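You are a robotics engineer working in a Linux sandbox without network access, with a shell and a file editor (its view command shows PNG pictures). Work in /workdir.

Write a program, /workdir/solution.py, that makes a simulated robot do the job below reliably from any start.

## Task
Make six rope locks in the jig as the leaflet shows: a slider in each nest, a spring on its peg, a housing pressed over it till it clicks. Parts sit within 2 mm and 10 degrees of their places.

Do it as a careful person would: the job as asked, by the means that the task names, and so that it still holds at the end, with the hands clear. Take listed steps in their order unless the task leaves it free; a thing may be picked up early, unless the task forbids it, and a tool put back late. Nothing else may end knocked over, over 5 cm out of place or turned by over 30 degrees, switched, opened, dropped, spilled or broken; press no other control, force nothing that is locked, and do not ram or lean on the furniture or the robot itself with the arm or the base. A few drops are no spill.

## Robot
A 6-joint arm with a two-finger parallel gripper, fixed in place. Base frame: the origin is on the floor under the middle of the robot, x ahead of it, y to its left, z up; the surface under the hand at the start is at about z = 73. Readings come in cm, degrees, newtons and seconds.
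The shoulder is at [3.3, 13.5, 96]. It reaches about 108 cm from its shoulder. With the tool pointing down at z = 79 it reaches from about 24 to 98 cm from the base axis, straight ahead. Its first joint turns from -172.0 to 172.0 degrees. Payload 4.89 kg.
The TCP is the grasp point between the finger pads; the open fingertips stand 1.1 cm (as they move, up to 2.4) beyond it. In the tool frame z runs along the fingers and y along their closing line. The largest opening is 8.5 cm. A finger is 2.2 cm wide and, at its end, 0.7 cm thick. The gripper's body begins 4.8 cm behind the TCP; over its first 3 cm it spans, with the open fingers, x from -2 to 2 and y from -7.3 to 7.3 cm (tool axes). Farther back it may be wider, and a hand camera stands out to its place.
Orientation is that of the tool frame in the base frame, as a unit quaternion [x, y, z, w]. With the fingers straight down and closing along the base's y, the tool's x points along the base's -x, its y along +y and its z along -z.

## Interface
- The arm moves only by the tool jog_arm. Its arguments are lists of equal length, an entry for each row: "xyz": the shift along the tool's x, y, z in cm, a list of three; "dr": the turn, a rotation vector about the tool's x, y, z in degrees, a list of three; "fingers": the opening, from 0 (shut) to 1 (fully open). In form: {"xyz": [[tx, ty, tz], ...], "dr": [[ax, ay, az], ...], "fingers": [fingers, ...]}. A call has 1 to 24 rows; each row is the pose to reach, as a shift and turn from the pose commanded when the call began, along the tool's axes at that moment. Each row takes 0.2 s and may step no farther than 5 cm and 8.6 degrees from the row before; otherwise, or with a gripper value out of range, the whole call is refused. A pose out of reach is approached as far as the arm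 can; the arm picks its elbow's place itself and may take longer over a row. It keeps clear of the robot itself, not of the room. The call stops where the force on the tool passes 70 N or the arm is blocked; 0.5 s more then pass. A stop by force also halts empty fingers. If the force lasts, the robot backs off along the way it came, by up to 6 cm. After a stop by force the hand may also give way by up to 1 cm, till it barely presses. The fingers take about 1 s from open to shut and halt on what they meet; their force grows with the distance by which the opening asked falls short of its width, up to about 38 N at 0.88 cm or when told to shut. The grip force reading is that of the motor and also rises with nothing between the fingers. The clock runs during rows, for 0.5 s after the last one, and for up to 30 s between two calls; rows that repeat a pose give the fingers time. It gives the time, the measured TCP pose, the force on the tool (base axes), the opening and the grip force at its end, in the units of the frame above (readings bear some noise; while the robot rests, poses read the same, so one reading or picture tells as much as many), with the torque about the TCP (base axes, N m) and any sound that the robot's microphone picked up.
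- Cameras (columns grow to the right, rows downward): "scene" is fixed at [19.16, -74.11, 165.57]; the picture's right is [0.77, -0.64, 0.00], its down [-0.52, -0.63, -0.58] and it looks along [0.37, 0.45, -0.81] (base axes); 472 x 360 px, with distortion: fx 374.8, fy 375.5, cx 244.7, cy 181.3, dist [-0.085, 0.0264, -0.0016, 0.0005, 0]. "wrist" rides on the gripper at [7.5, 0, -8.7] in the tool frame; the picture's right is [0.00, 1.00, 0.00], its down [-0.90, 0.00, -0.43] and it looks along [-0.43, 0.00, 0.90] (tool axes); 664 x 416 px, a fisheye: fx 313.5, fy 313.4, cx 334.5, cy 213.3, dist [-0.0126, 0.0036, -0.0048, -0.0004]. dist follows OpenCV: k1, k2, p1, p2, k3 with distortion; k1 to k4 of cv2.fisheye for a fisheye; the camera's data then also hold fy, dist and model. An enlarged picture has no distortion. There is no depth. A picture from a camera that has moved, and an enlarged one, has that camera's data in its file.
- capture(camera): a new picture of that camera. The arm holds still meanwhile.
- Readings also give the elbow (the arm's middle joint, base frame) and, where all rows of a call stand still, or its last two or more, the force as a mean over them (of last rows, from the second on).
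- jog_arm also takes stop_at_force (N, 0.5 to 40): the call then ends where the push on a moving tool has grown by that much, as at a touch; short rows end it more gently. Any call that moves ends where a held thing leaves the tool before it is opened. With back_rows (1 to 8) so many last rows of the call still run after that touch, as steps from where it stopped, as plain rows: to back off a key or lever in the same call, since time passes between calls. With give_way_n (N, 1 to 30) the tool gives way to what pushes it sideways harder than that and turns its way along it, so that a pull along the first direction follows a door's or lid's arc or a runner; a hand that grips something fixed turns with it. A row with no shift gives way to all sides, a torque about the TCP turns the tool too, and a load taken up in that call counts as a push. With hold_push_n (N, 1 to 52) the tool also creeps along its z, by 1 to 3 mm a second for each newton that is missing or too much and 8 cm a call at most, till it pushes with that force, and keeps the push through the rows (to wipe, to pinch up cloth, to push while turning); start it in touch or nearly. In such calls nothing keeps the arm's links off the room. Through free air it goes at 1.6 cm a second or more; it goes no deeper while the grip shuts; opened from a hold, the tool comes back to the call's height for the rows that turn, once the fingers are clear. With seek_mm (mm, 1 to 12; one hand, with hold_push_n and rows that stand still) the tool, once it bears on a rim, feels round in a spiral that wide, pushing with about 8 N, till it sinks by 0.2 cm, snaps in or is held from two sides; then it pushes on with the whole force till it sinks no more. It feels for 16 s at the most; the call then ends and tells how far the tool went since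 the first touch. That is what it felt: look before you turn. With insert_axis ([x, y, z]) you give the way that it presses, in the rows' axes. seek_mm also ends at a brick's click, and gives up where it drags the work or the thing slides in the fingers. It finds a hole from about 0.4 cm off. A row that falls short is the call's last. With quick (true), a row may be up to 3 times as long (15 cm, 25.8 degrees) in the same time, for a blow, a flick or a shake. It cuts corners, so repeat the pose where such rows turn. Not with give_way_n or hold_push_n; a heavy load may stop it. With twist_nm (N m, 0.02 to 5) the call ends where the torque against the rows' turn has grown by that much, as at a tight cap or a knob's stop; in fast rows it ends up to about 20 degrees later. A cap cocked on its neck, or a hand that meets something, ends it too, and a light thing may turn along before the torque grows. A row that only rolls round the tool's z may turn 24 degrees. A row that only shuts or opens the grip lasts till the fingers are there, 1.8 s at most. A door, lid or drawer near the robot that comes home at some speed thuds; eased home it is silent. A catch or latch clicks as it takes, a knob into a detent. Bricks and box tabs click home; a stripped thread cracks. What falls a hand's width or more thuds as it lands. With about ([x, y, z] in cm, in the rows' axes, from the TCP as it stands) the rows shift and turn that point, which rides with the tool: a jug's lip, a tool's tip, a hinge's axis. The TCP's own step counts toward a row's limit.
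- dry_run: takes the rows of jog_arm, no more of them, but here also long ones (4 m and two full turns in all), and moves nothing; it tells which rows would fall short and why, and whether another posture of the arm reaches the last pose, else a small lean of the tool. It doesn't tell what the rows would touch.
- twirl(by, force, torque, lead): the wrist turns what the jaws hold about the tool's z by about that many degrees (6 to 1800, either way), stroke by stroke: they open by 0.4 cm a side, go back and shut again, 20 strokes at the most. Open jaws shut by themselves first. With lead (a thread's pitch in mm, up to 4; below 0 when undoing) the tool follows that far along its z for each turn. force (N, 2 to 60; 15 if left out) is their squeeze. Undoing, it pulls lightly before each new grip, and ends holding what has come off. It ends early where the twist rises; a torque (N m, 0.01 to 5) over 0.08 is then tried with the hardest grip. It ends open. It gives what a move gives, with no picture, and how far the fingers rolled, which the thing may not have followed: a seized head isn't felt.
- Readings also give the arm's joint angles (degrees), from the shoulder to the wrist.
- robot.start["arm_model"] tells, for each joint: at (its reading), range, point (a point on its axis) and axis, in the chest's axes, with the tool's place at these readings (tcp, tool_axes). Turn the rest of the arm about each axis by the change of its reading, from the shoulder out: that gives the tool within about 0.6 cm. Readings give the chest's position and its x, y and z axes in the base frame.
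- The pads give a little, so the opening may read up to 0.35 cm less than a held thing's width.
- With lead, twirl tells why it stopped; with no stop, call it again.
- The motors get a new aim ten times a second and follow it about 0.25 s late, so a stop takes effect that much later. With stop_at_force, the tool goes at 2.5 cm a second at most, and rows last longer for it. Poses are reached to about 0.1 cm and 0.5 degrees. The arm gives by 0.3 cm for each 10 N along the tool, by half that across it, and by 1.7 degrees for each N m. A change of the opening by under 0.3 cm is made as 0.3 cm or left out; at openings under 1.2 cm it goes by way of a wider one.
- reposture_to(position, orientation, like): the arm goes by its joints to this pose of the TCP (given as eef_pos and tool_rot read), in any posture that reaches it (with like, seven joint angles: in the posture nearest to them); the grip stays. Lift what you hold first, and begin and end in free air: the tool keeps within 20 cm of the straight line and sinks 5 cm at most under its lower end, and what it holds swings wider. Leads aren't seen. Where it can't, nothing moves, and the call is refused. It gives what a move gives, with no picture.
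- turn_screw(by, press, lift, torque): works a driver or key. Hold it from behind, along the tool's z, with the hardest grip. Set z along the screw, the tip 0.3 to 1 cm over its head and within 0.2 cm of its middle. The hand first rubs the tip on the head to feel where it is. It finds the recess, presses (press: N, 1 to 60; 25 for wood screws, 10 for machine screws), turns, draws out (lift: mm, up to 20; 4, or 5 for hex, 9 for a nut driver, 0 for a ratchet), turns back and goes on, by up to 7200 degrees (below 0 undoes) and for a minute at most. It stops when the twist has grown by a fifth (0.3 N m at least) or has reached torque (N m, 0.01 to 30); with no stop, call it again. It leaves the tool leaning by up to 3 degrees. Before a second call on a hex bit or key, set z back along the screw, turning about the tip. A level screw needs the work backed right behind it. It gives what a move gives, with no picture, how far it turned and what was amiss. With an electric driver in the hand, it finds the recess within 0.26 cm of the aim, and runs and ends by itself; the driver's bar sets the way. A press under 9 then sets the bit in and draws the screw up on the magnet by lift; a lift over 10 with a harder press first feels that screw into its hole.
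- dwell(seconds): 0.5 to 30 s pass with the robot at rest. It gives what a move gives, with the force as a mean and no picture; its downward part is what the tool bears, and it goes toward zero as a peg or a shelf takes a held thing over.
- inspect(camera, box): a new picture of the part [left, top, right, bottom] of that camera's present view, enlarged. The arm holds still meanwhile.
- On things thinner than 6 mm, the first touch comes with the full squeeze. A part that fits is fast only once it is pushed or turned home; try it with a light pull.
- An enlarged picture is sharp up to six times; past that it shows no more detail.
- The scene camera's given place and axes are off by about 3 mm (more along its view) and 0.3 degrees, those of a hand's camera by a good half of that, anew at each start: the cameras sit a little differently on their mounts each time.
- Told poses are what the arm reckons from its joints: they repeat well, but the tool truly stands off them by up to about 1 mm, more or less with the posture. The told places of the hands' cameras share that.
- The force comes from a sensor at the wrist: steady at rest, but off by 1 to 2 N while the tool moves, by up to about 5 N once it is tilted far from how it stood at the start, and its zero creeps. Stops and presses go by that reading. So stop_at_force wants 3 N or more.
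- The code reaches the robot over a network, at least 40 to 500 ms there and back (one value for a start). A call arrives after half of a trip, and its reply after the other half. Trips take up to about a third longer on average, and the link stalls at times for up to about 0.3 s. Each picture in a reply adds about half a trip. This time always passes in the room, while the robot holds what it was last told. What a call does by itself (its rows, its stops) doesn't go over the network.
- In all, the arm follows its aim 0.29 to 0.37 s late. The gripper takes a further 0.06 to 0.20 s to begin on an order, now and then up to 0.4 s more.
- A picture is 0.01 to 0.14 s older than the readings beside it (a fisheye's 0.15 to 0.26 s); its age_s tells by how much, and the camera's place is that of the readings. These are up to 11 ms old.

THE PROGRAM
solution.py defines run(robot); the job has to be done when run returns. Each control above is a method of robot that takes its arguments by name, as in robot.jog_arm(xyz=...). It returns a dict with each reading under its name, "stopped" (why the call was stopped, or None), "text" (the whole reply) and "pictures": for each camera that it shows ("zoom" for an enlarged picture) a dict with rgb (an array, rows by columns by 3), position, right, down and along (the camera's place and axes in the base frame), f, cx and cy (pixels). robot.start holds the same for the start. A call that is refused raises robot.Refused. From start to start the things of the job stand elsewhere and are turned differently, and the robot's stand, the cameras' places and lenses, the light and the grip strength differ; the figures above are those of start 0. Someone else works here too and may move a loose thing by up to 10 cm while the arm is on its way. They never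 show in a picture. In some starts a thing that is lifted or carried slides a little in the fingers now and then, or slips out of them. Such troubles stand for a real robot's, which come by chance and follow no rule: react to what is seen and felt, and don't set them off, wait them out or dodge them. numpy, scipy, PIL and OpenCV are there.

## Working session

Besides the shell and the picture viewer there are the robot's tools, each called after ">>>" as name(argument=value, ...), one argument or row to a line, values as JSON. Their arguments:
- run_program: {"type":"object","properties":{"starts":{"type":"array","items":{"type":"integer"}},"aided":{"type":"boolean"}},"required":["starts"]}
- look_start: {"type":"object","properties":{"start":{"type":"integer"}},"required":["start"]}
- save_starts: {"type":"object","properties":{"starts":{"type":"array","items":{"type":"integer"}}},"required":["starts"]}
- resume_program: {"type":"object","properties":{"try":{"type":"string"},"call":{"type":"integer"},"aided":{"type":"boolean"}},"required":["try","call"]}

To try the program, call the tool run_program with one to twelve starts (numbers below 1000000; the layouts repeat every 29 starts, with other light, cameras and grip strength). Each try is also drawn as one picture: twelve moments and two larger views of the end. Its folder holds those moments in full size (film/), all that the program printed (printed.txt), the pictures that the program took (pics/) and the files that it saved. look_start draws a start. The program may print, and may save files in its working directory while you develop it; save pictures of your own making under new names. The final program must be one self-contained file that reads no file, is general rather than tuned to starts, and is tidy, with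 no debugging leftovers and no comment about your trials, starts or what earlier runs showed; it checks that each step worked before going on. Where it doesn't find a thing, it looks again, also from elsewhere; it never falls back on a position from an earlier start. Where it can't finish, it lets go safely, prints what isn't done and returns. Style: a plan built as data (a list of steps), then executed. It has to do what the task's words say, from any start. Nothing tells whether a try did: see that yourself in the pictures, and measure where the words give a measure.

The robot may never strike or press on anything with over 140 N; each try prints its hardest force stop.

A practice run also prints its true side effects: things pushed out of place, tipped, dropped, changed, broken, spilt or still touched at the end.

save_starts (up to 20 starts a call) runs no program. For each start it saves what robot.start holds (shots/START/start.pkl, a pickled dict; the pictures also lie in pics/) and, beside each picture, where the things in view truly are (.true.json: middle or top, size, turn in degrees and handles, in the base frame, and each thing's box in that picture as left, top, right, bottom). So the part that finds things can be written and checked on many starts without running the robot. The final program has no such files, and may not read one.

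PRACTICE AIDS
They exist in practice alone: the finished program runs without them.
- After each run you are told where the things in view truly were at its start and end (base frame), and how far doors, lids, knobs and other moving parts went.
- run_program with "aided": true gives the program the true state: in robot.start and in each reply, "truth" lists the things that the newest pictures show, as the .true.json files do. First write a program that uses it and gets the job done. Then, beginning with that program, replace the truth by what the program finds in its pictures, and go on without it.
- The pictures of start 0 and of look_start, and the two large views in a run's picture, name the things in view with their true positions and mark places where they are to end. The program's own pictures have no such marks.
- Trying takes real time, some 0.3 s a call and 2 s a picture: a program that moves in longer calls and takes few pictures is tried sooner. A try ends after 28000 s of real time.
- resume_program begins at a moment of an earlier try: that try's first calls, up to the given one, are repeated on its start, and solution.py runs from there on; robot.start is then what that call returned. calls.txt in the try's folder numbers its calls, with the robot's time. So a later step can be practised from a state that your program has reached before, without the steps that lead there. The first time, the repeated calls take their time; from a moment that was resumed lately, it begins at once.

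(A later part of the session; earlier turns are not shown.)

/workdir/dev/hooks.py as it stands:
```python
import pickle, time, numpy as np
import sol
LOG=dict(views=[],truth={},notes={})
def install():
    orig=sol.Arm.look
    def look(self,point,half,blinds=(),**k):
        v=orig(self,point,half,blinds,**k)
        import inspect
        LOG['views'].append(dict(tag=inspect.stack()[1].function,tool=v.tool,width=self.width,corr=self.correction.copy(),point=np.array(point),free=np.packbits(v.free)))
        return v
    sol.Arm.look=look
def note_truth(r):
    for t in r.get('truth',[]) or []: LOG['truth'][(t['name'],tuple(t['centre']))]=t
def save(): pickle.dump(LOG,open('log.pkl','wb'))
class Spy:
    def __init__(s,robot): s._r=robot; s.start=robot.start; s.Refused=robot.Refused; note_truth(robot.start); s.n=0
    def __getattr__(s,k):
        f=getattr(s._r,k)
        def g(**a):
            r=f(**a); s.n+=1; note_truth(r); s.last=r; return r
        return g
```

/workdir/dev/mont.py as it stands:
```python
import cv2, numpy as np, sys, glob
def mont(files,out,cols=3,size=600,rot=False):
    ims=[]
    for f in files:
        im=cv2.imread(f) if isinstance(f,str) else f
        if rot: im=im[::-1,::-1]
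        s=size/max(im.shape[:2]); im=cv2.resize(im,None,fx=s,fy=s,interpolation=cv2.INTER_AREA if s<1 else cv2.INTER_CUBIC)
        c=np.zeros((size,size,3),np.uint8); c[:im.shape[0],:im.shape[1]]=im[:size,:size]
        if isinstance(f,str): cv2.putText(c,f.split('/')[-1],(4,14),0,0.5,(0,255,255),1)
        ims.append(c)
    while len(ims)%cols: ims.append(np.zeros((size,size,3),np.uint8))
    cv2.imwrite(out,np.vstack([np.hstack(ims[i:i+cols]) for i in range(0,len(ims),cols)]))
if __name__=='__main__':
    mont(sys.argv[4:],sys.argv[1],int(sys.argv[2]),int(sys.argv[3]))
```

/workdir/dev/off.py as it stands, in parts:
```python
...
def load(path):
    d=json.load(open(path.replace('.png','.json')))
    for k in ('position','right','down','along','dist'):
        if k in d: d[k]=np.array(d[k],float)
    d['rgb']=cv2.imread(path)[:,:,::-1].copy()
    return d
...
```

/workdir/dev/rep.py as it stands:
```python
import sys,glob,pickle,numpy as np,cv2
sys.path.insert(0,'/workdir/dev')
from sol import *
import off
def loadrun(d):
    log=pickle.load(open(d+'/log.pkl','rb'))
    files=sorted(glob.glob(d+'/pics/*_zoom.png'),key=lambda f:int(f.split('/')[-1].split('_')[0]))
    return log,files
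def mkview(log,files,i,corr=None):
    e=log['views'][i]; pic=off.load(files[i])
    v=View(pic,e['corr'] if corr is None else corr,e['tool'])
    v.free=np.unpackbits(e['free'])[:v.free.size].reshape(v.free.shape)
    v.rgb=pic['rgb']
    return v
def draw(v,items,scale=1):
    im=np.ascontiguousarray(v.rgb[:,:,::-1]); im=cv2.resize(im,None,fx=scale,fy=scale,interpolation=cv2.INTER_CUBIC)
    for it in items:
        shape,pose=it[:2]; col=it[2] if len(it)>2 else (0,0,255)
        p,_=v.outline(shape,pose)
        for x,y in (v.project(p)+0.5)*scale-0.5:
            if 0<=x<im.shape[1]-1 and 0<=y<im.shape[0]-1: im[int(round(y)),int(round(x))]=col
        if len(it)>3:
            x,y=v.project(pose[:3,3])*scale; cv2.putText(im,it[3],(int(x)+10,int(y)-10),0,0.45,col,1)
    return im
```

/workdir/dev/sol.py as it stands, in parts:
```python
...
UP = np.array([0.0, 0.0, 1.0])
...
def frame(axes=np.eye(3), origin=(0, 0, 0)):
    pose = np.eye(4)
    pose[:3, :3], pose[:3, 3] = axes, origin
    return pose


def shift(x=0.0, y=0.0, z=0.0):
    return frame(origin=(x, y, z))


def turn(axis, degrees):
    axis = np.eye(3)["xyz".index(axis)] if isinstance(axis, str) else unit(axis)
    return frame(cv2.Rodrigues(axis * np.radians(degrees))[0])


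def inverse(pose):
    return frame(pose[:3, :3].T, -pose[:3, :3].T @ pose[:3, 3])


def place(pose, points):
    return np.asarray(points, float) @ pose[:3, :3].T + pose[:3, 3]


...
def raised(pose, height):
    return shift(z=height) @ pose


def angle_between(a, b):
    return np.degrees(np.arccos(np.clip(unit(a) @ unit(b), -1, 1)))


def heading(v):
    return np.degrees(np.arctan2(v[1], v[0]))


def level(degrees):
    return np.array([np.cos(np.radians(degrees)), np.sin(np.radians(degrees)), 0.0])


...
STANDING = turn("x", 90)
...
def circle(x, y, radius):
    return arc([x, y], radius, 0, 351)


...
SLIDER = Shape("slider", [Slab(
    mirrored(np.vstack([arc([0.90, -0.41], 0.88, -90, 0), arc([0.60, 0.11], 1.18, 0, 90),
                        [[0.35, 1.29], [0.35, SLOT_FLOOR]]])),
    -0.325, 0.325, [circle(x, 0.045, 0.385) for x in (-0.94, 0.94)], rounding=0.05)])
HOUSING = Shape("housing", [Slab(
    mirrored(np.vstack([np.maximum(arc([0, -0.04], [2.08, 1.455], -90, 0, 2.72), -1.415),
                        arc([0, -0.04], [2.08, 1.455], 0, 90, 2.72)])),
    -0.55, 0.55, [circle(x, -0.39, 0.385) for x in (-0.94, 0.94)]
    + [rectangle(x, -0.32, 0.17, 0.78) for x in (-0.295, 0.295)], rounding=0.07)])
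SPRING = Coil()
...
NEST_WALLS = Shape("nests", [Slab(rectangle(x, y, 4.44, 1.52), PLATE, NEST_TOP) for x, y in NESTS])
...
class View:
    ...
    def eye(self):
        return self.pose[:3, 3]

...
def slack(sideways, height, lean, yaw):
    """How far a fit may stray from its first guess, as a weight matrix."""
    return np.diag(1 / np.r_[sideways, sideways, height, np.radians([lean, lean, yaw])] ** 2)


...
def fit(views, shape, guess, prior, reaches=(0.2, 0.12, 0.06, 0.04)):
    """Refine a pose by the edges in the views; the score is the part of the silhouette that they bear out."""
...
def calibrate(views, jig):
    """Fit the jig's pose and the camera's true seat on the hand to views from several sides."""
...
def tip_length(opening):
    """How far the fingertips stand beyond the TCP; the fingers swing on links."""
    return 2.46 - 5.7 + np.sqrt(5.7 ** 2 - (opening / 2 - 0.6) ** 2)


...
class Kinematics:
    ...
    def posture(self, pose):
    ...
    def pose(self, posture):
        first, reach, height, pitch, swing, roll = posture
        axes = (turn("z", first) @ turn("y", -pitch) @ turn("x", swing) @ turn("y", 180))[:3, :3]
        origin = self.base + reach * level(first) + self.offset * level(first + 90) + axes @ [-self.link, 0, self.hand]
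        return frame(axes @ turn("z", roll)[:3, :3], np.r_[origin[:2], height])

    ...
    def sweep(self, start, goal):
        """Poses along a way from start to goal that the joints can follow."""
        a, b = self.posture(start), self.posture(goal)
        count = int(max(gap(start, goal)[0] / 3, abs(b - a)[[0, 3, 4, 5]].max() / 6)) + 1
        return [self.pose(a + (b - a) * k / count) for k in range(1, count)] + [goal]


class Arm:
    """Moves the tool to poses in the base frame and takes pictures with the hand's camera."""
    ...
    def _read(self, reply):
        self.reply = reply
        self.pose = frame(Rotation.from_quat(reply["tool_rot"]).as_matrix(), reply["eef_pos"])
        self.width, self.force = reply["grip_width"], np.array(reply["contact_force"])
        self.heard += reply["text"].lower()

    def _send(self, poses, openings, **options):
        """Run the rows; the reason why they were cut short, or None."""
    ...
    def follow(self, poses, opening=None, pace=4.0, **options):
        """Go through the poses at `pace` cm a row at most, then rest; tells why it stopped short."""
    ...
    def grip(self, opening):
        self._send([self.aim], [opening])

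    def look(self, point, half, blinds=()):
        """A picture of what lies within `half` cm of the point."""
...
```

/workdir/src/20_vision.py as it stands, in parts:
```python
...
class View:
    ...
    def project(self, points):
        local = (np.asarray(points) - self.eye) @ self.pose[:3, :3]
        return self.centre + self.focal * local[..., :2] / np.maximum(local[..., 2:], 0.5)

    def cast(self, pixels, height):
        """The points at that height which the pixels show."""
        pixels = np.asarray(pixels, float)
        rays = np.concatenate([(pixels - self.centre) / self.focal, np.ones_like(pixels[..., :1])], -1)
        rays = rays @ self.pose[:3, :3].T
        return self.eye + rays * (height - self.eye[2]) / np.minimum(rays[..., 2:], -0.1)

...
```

View /tmp/m.png

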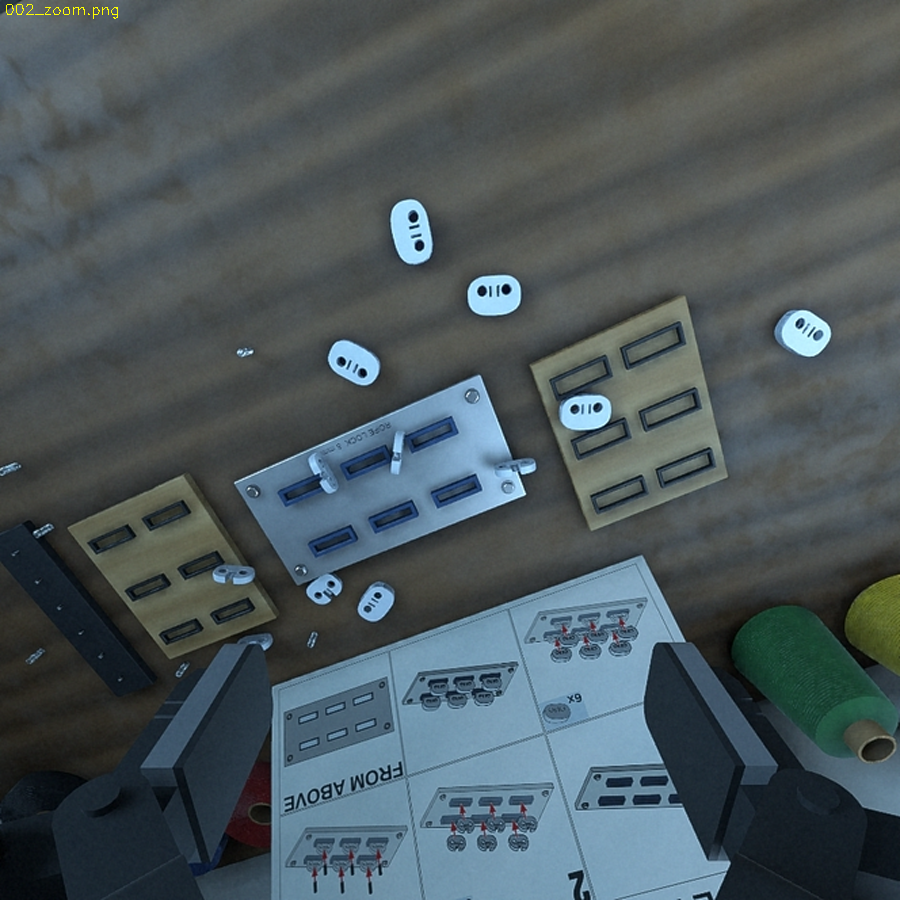

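```bash
cd /workdir; cat > dev/ex.py <<'EOF'
import sys,time,pickle,os; sys.path.insert(0,'/workdir/dev')
from sol import *
import hooks
np.set_printoptions(precision=2,suppress=True,linewidth=200)
def setup(robot,s):
    hooks.install()
    robot=hooks.Spy(robot)
    st=pickle.load(open(f'/workdir/shots/{s}/start.pkl','rb'))
    now=robot.start; robot.start=st
    arm=Arm(robot)
    if 'eef_pos' in now:
        arm._read(now); arm.aim=arm.pose; arm.opening=arm.width
    jig,corr=pickle.load(open(f'/workdir/dev/cal{s}.pkl','rb')); arm.correction=corr
    return robot,arm,jig
def go(arm,T,**k):
    s=arm.follow(arm.kinematics.sweep(arm.aim,T)+[T],**k)
    if s: print('STOP',s)
def down(p,xh):
    return frame((turn('z',xh+180)@turn('y',180))[:3,:3],p)
def best(arm,Ts): 
    return min(Ts,key=lambda T:abs(arm.kinematics.posture(T)[5]))
def over(arm,p,xh,h):
    T=down(p,xh); T[:3,3]=np.array(p)+UP*h-T[:3,:3]@(arm.mount@arm.correction)[:3,3]; return T
def settle(arm,T,tol=0.02,n=4):
    for i in range(n):
        e=T[:3,3]-arm.pose[:3,3]
        if np.linalg.norm(e[:2])<tol: break
        arm._send([shift(*e)@arm.aim]*2,[arm.opening]*2)
    return i,(T[:3,3]-arm.pose[:3,3])
def rel(A,B):
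    D=inverse(A)@B
    return D[:3,3].round(3),Rotation.from_matrix(D[:3,:3]).as_rotvec(degrees=True).round(1)
def truth(arm,name,p):
    c=[t for t in arm.robot.last.get('truth',[]) if name in t['name']]
    if not c: return None
    t=min(c,key=lambda t:np.linalg.norm(np.array(t['centre'])-p)); return t['centre'],t['yaw'],t['tilt']
EOF
cat > /tmp/t1.py <<'EOF'
import sys; sys.path.insert(0,'/workdir/dev')
from rep import *
for s in (3,0,19):
    log,files=loadrun(f'/workdir/runs/008_start{s}')
    jig=log['notes']['jig'].copy(); jig[2,3]=73.3
    views=[mkview(log,files,i,np.eye(4)) for i in range(1,6)]
    pickle.dump(calibrate(views,jig),open(f'/workdir/dev/cal{s}.pkl','wb'))
EOF
python3 /tmp/t1.py
cat > solution.py <<'EOF'
import sys; sys.path.insert(0,'/workdir/dev')
from ex import *
def run(robot):
    robot,arm,jig=setup(robot,0)
    P=shift(54.4,-32.7,75.3)@turn('z',2)@STANDING
    xh=182
    go(arm,over(arm,P[:3,3],xh,19))
    v=arm.look(P[:3,3],4); f=fit([v],SLIDER,P,slack(0.5,0.05,0.5,5)); P=f.pose
    print('slider',f.score,P[:3,3],heading(P[:3,0]))
    xh=heading(P[:3,0])+180
    G=down(P[:3,3]+UP*(1.29-1.2+tip_length(0.65)),xh)
    go(arm,raised(G,4),opening=2.0)
    print('w',arm.width,rel(raised(G,4),arm.pose))
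    v=arm.look(P[:3,3],4); f=fit([v],SLIDER,P,slack(0.5,0.05,0.5,5)); print('again',f.score,rel(P,f.pose))
    print(arm.follow([G],pace=1.0)); print('at',rel(G,arm.pose),arm.force)
    arm.grip(0); print('grip',arm.width,arm.reply['grip_force'],arm.force,rel(G,arm.pose))
    H=inverse(arm.pose)@P
    arm.follow([raised(G,5)])
    v=arm.look((arm.pose@H)[:3,3],3.5); f=fit([v],SLIDER,arm.pose@H,slack(0.3,0.3,5,5)); print('inhand',f.score,f.share,rel(arm.pose@H,f.pose),arm.width)
    N=jig@shift(6.3,2.765,1+1.29)@STANDING
    T=best(arm,[N@inverse(H),N@turn('y',180)@inverse(H)])
    go(arm,raised(T,4))
    v=arm.look(N[:3,3],6)
    for dx,dy in ((0,0),(0,0.06),(0,0.12),(0,0.18),(0,-0.12),(0.15,0),(0.3,0),(0.5,0),(0,0)):
        T2=T@shift(dx,dy)
        arm.follow([raised(T2,1.2)])
        i,e=settle(arm,raised(T2,1.2))
        s=arm.follow([shift(z=-1.4)@arm.aim],pace=0.1,stop_at_force=4)
        print(dx,dy,'settle',i,e,'end',rel(T,arm.pose),arm.force,arm.width,bool(s))
        arm.follow([raised(arm.aim,1.0)]) if (dx,dy)!=(0,0) else None
    v=arm.look(N[:3,3],3.5)
    arm.grip(1.6); print(arm.reply['text'][:600])
    arm.follow([raised(T,4)])
    v=arm.look(N[:3,3],3.5); f=fit([v],SLIDER,N,slack(0.3,0.3,5,5)); print('nest',f.score,rel(N,f.pose),truth(arm,'slider',N[:3,3]))
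    go(arm,over(arm,N[:3,3],heading(T[:3,0]),16)); v=arm.look(N[:3,3],3.5); f=fit([v],SLIDER,N,slack(0.3,0.3,5,5)); print('nest',f.score,rel(N,f.pose))
    hooks.save()
EOF
```

```text
(no output)
```

>>> run_program(
  starts=[0],
  aided=true,
)

```text
start 0: the program ran to its end; ended at 98 s after 66 calls; force stops 0; side effects: none; picture: runs/009_start0/film.png
truly, at the start (base frame, cm): rope lock slider middle [65.4, -39.1, 73.3], turned -71.0 degrees; rope lock spring middle [43.0, -34.1, 74.0], turned 56.0 degrees; rope lock slider middle [67.9, -48.6, 74.3], turned -104.0 degrees; rope lock slider middle [55.3, -25.9, 75.3], turned -32.0 degrees; rope lock slider middle [54.4, -32.7, 75.3], turned 2.0 degrees; rope lock slider middle [60.6, -16.9, 75.3], turned -102.0 degrees; rope lock spring middle [70.0, -42.9, 74.0], turned 85.0 degrees; rope lock slider middle [59.8, -45.4, 75.5], turned 61.0 degrees; rope lock spring middle [67.8, -57.6, 74.0], turned -40.0 degrees; rope lock housing middle [58.5, -9.7, 74.8], turned 71.0 degrees; rope lock housing middle [47.1, -13.6, 73.6], turned 71.0 degrees; rope lock housing middle [40.6, -17.8, 73.6], turned -11.0 degrees; rope lock housing middle [68.7, -34.9, 73.6], turned 121.0 degrees; rope lock housing middle [59.7, 9.0, 73.6], turned 39.0 degrees; rope lock housing middle [47.3, -26.2, 73.6], turned -141.0 degrees; housing rack middle [61.3, -5.9, 73.9], turned -89.0 degrees
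truly, at the end (base frame, cm): rope lock slider middle [65.4, -39.1, 73.3], turned -71.0 degrees; rope lock spring middle [43.0, -34.1, 74.0], turned 56.0 degrees; rope lock slider middle [67.9, -48.6, 74.3], turned -104.0 degrees; rope lock slider middle [55.3, -25.9, 75.3], turned -32.0 degrees; rope lock slider middle [60.8, -35.3, 75.3], turned -90.0 degrees; rope lock spring middle [70.0, -42.9, 74.0], turned 85.0 degrees; rope lock slider middle [59.8, -45.4, 75.5], turned 61.0 degrees; rope lock housing middle [47.1, -13.6, 73.6], turned 71.0 degrees; rope lock housing middle [40.6, -17.8, 73.6], turned -11.0 degrees; rope lock housing middle [68.7, -34.9, 73.6], turned 121.0 degrees; rope lock housing middle [59.7, 9.0, 73.6], turned 39.0 degrees; rope lock housing middle [47.3, -26.2, 73.6], turned -141.0 degrees; slider rack middle [58.0, -51.5, 73.9], turned -90.0 degrees; spring rack middle [58.0, -64.0, 73.9], turned -90.0 degrees; rope lock leaflet middle [83.7, -29.5, 86.3], turned -91.0 degrees; webbing roll middle [89.0, -60.0, 74.2], turned -90.0 degrees
slider 0.7935823415572342 [ 54.25 -32.73  75.3 ] 2.161544993183596
w 2.05 (array([-0.02,  0.03, -0.04]), array([ 0.1, -0.2,  0.1]))
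again 0.9132611385076698 (array([0.1 , 0.01, 0.01]), array([-0. ,  0.2,  0. ]))
None
at (array([-0.01,  0.04, -0.04]), array([ 0.1, -0.2,  0.1])) [-0.1  0.   0.5]
grip 0.68 37.6 [-0.1  0.   0. ] (array([-0.02,  0.04, -0.03]), array([-0.2,  0.2,  0.1]))
inhand 0.9684559965348678 0.2537313432835821 (array([ 0.15, -0.08, -0.04]), array([-1.7, -0.4, -1.1])) 0.68
0 0 settle 3 [ 0.01 -0.01  0.02] end (array([ 0.02, -0.02,  0.04]), array([ 0. , -0.1, -0.2])) [0.1 0.1 0.6] 0.65 True
0 0.06 settle 3 [-0.    0.1   0.07] end (array([-0.08,  0.04, -0.61]), array([ 0. , -0.1, -0.2])) [-0.1  0.   0.2] 0.65 True
0 0.12 settle 0 [-0.    0.   -0.02] end (array([-0.03,  0.12, -0.67]), array([-0.1,  0. ,  0.1])) [-0.2  0.2  0.1] 0.65 True
0 0.18 settle 3 [ 0.11  0.01 -0.  ] end (array([-0.03,  0.04, -0.6 ]), array([-0. ,  0.1,  0.1])) [-0.3 -0.4  0.7] 0.65 True
0 -0.12 settle 3 [-0.04 -0.02 -0.02] end (array([ 0.05, -0.09,  0.04]), array([-0.2,  0.1,  0.1])) [-0.6  0.4  3.3] 0.65 False
0.15 0 settle 0 [0.01 0.   0.05] end (array([ 0.13, -0.  , -0.56]), array([ 0.3, -0.2, -0.4])) [-0.1  0.1  0.4] 0.65 True
0.3 0 settle 2 [ 0.01 -0.01 -0.01] end (array([ 0.27, -0.  , -0.58]), array([-0.1,  0. ,  0.1])) [-0.4  0.1  0.9] 0.65 True
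0.5 0 settle 3 [ 0.02 -0.06 -0.01] end (array([ 0.49, -0.01, -0.54]), array([-0.2,  0.1,  0.1])) [-0.5 -0.3  0.7] 0.65 True
0 0 settle 3 [-0.04  0.04 -0.  ] end (array([-0.05,  0.05, -0.58]), array([ 0.3, -0.2,  0.1])) [-0.6  0.   0.8] 0.65 True
t: 94.7
eef_pos: [60.87, -35.38, 78.49]
tool_rot: [0.708, 0.706, 0.001, 0.001]
contact_force: [-0.7, 0.3, 0.4]
mean force: [-0.38, 0.19, 0.74]
torque: [-0.03, -0.1, -0.01]
grip_width: 1.58
grip_force: 0.0
joint angles: [-44.7, 37.1, 0.0, 97.0, 134.2, 89.8, 45.4]
elbow: [24.7, -17.49, 129.9]
joints allow a turn about the tool's z of: [130.0, -220.0]
chest position: [-0.01, -0.0, 96.02]
chest axes: [[1.0, 0.0, 0.0], [0.0, 1.0, 0.0], [0.0, 0.0, 1.0]]
nest 0.9296949042204602 (array([-0.06,  0.04, -0.  ]), array([-0.2, -0. , -0.2])) ([60.8, -35.3, 75.3], -90.0, 0)
nest 0.9627598970341453 (array([ 0.07, -0.  ,  0.03]), array([-0.1,  0. , -0.7]))
```

```bash
cd /workdir; python3 dev/mont.py /tmp/m.png 4 480 runs/009_start0/pics/*_zoom.png; cat runs/009_start0/calls.txt | head -30
```

```text
1 5.2 s jog_arm
2 5.3 s inspect
3 7.2 s jog_arm
4 7.3 s inspect
5 9.4 s jog_arm
6 11.0 s jog_arm
7 12.4 s jog_arm
8 12.6 s inspect
9 17.1 s jog_arm
10 17.2 s inspect
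11 18.4 s jog_arm
12 19.6 s jog_arm
13 20.9 s jog_arm
14 22.1 s jog_arm
15 26.1 s jog_arm
16 27.3 s jog_arm
17 28.6 s jog_arm
18 29.8 s jog_arm
19 31.0 s jog_arm
20 32.3 s jog_arm
21 34.7 s jog_arm
22 35.9 s jog_arm
23 37.1 s jog_arm
24 39.6 s jog_arm
25 40.8 s jog_arm
26 42.0 s jog_arm
27 43.1 s jog_arm
28 44.4 s jog_arm
29 45.5 s jog_arm
30 46.7 s jog_arm
```

View /tmp/m.png

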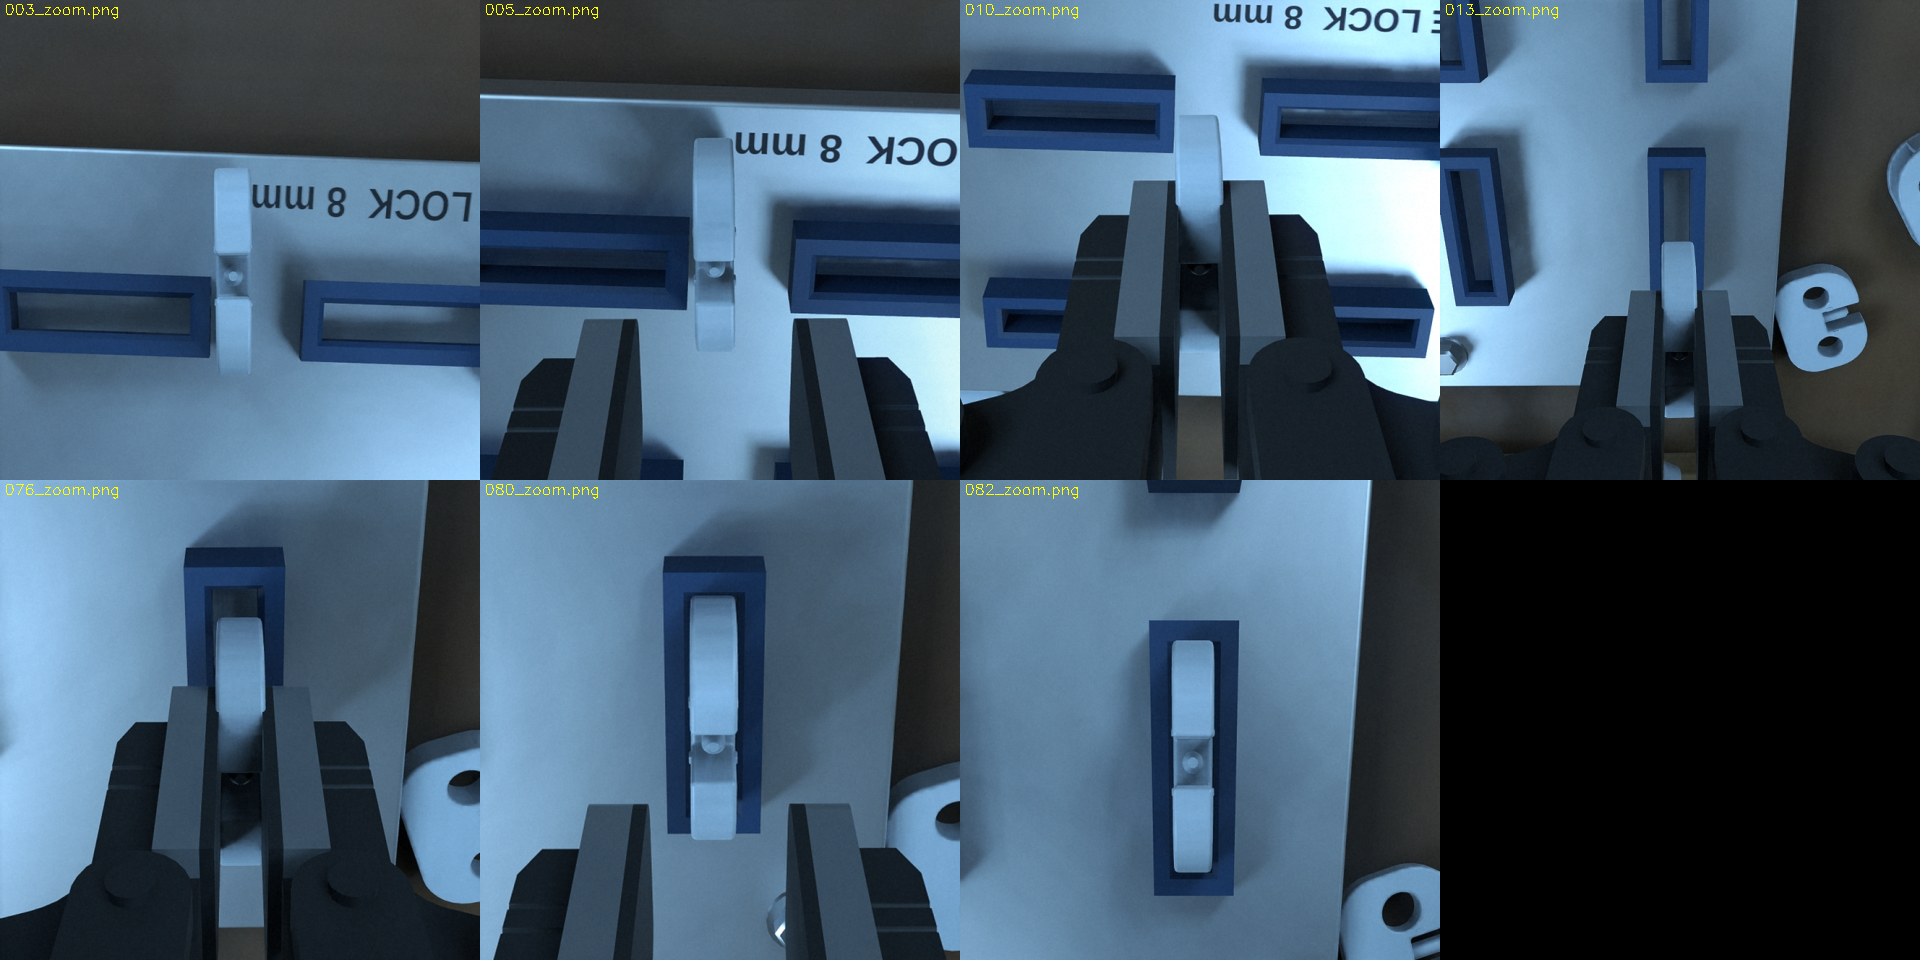

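```bash
cd /workdir; cat > solution.py <<'EOF'
import sys; sys.path.insert(0,'/workdir/dev')
from ex import *
def run(robot):
    robot,arm,jig=setup(robot,0)
    N=jig@shift(6.3,2.765,1+1.29)@STANDING
    def oblique(p,xh,h,ang):
        T=over(arm,p,xh,h); return shift(*(level(xh)*h*np.tan(np.radians(ang))))@T
    for p in ([65.4,-39.1,73.65],[47.3,-26.2,74.1]):
        for xh in (180,90):
            go(arm,over(arm,p,xh,17)); arm.look(np.array(p),3)
    for xh in (180,90):
        go(arm,oblique(N[:3,3],xh,16,33)); arm.look(N[:3,3],3)
    p=np.array([43.0,-34.1,74.05])
    go(arm,over(arm,p,180,16)); arm.look(p,2.5)
    go(arm,oblique(p,180,15,20)); arm.look(p,2.5)
    go(arm,oblique(p,180,14,33)); arm.look(p,2.5)
    go(arm,oblique(p,90,14,33)); arm.look(p,2.5)
    hooks.save()
EOF
```

```text
(no output)
```

>>> resume_program(
  try="009_start0",
  call=66,
  aided=true,
)

```text
start 0: the program ran to its end; ended at 137 s after 20 calls; force stops 0; side effects: none; picture: runs/010_start0/film.png
truly, at the start (base frame, cm): rope lock slider middle [65.4, -39.1, 73.3], turned -71.0 degrees; rope lock spring middle [43.0, -34.1, 74.0], turned 56.0 degrees; rope lock slider middle [67.9, -48.6, 74.3], turned -104.0 degrees; rope lock slider middle [55.3, -25.9, 75.3], turned -32.0 degrees; rope lock slider middle [54.4, -32.7, 75.3], turned 2.0 degrees; rope lock slider middle [60.6, -16.9, 75.3], turned -102.0 degrees; rope lock spring middle [70.0, -42.9, 74.0], turned 85.0 degrees; rope lock slider middle [59.8, -45.4, 75.5], turned 61.0 degrees; rope lock spring middle [67.8, -57.6, 74.0], turned -40.0 degrees; rope lock housing middle [58.5, -9.7, 74.8], turned 71.0 degrees; rope lock housing middle [47.1, -13.6, 73.6], turned 71.0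 degrees; rope lock housing middle [40.6, -17.8, 73.6], turned -11.0 degrees; rope lock housing middle [68.7, -34.9, 73.6], turned 121.0 degrees; rope lock housing middle [59.7, 9.0, 73.6], turned 39.0 degrees; rope lock housing middle [47.3, -26.2, 73.6], turned -141.0 degrees; housing rack middle [61.3, -5.9, 73.9], turned -89.0 degrees
truly, at the end (base frame, cm): rope lock slider middle [65.4, -39.1, 73.3], turned -71.0 degrees; rope lock spring middle [43.0, -34.1, 74.0], turned 56.0 degrees; rope lock slider middle [67.9, -48.6, 74.3], turned -104.0 degrees; rope lock slider middle [55.3, -25.9, 75.3], turned -32.0 degrees; rope lock slider middle [60.8, -35.3, 75.3], turned -90.0 degrees; rope lock slider middle [60.6, -16.9, 75.3], turned -102.0 degrees; rope lock spring middle [70.0, -42.9, 74.0], turned 85.0 degrees; rope lock slider middle [59.8, -45.4, 75.5], turned 61.0 degrees; rope lock housing middle [47.1, -13.6, 73.6], turned 71.0 degrees; rope lock housing middle [40.6, -17.8, 73.6], turned -11.0 degrees; rope lock housing middle [68.7, -34.9, 73.6], turned 121.0 degrees; rope lock housing middle [59.7, 9.0, 73.6], turned 39.0 degrees; rope lock housing middle [47.3, -26.2, 73.6], turned -141.0 degrees; slider rack middle [58.0, -51.5, 73.9], turned -90.0 degrees; housing rack middle [61.3, -5.9, 73.9], turned -89.0 degrees; spring rack middle [58.0, -64.0, 73.9], turned -90.0 degrees
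```

```bash
cd /workdir; ls runs/010_start0/pics | head -30; cat > /tmp/t3.py <<'EOF'
import sys; sys.path.insert(0,'/workdir/dev')
from rep import *
from mont import mont
np.set_printoptions(precision=2,suppress=True)
log,files=loadrun('/workdir/runs/010_start0'); files=files[-10:]
jig,corr=pickle.load(open('/workdir/dev/cal0.pkl','rb'))
V=[mkview(log,files,i) for i in range(10)]
ims=[]
def rectify(v,pose,z,ppc=140,hw=2.5,hh=1.8):
    xs=np.arange(-hw*ppc,hw*ppc+1)/ppc; ys=-np.arange(-hh*ppc,hh*ppc+1)/ppc
    X,Y=np.meshgrid(xs,ys); P=place(pose,np.dstack([X,Y,np.full_like(X,z)]))
    uv=v.project(P).astype(np.float32)
    im=cv2.remap(v.rgb,uv[...,0],uv[...,1],cv2.INTER_CUBIC)[:,:,::-1].copy()
    return im,lambda p:(int(round((p[0]+hw)*ppc)),int(round((hh-p[1])*ppc)))
for shape,vs,c,yaw,z in ((SLIDER,V[0:2],[65.4,-39.1,73.33],-71,0.325),(HOUSING,V[2:4],[47.3,-26.2,73.55],-141,0.55)):
    f=max((fit(vs,shape,shift(*c)@turn('z',yaw+k),slack(0.3,0.1,1,5)) for k in (0,180)),key=lambda f:f.score)
    print(f.score,f.pose[:3,3])
    im,px=rectify(vs[0],f.pose,z-0.05)
    for p in shape.seen[0].rim: cv2.circle(im,px(p),1,(0,0,255),-1)
    ims.append(im)
N=jig@shift(6.3,2.765,1+1.29)@STANDING
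f=fit(V[4:6],SLIDER,N,slack(0.3,0.3,3,5)); print(f.score,(inverse(N)@f.pose)[:3,3])
ims+=[draw(v,[(SLIDER,f.pose)]) for v in V[4:6]]
mont(ims,'/tmp/m.png',2,800)
mont([v.rgb[:,:,::-1].copy() for v in V[6:]],'/tmp/m2.png',4,480)
EOF
python3 /tmp/t3.py
```

```text
083_zoom.json
083_zoom.png
086_zoom.json
086_zoom.png
088_zoom.json
088_zoom.png
091_zoom.json
091_zoom.png
093_zoom.json
093_zoom.png
096_zoom.json
096_zoom.png
098_zoom.json
098_zoom.png
101_zoom.json
101_zoom.png
103_zoom.json
103_zoom.png
105_zoom.json
105_zoom.png
108_zoom.json
108_zoom.png
0.7113850530864657 [ 65.45 -39.09  73.28]
0.6519921744188387 [ 47.33 -26.22  73.48]
0.8717876835976549 [ 0.04 -0.21 -0.01]
```

View /tmp/m.png

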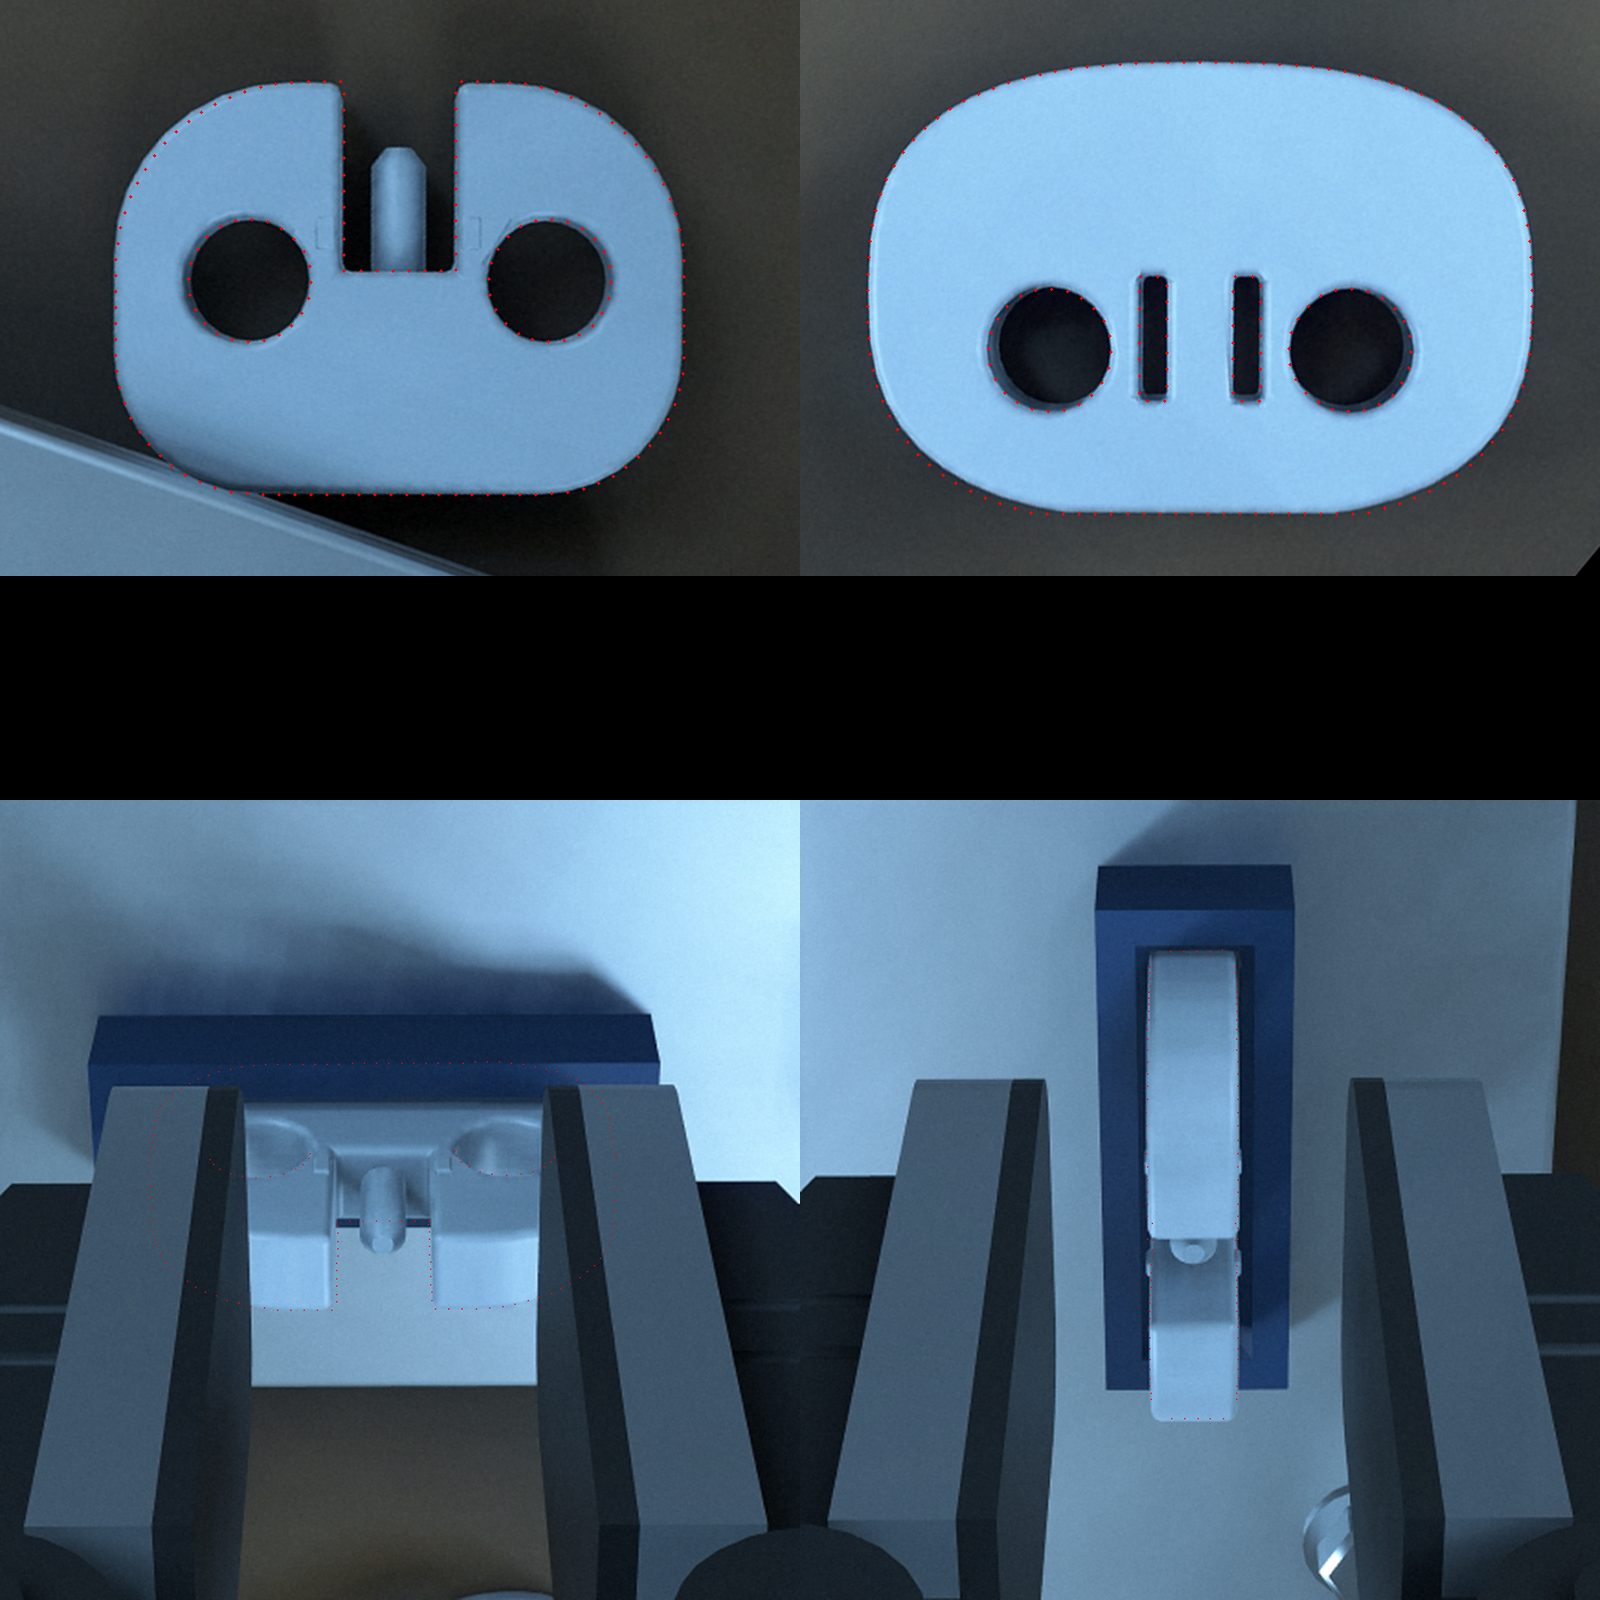

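View /tmp/m2.png

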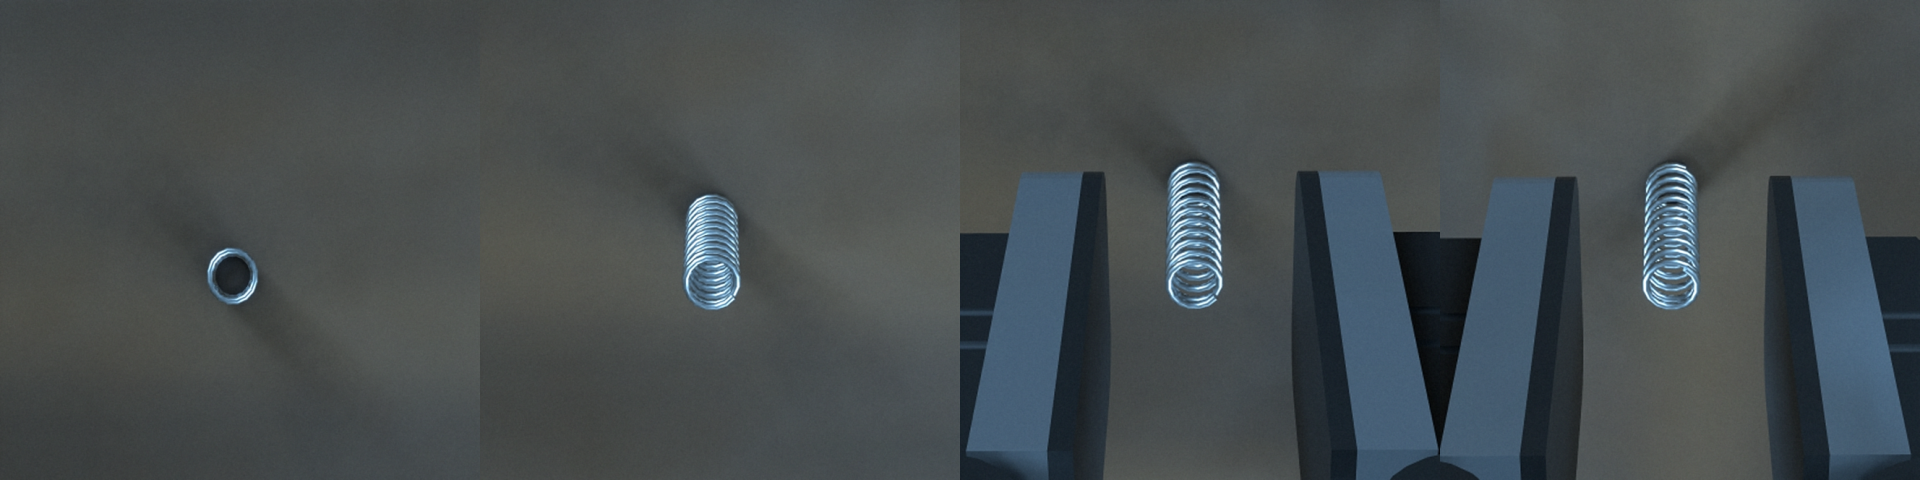

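```bash
cd /workdir; cat > /tmp/t4.py <<'EOF'
import sys; sys.path.insert(0,'/workdir/dev')
from rep import *
from mont import mont
np.set_printoptions(precision=3,suppress=True)
log,files=loadrun('/workdir/runs/010_start0'); files=files[-10:]
jig,corr=pickle.load(open('/workdir/dev/cal0.pkl','rb'))
V=[mkview(log,files,i) for i in range(10)]
P=shift(43,-34.1,74.05)@STANDING
ims=[]
for v in V[6:]:
    f=fit([v],SPRING,P,slack(0.3,0.001,0.01,1)); print(f.score,f.pose[:3,3]); ims.append(draw(v,[(SPRING,f.pose)],2)[400:1000,360:960])
f=fit(V[6:],SPRING,P,slack(0.3,0.3,0.01,1)); print(f.score,f.pose[:3,3])
log2,files2=loadrun('/workdir/runs/009_start0')
W=[mkview(log2,files2,i) for i in range(7)]
for v in V[4:6]+W:
    f=fit([v],NEST_WALLS,jig,slack(0.3,0.001,0.001,0.01),(0.15,0.08,0.04)); print('nest',round(f.score,2),round(f.share,2),(f.pose-jig)[:3,3]@v.tool[:3,:3], round(angle_between(v.eye-v.cast([332,332],75),UP)))
N=jig@shift(6.3,2.765,1+1.29)@STANDING
ims+=[draw(v,[(NEST_WALLS,jig,(0,255,0)),(SLIDER,N)],1) for v in (V[4],V[5],W[5],W[6])]
mont(ims,'/tmp/m.png',4,500)
EOF
python3 /tmp/t4.py
```

```text
0.6044599395595007 [ 43.116 -34.131  74.05 ]
0.4806523057938348 [ 43.039 -34.097  74.05 ]
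0.53342023883345 [ 43.115 -34.122  74.05 ]
0.5702194465039971 [ 43.013 -34.075  74.05 ]
0.5514079532446182 [ 43.012 -34.137  73.903]
nest 0.86 0.1 [ 0.092 -0.103  0.   ] 33
nest 0.88 0.17 [0.021 0.029 0.   ] 33
nest 0.96 0.26 [-0.002  0.025 -0.   ] 1
nest 0.97 0.23 [ 0.121 -0.05  -0.   ] 26
nest 0.97 0.29 [ 0.113 -0.028  0.   ] 34
nest 0.8 0.38 [-0.041  0.022  0.   ] 26
nest 0.85 0.08 [0.004 0.006 0.   ] 33
nest 0.88 0.17 [-0.028  0.024  0.   ] 26
nest 0.95 0.19 [-0.145 -0.015 -0.   ] 2
```

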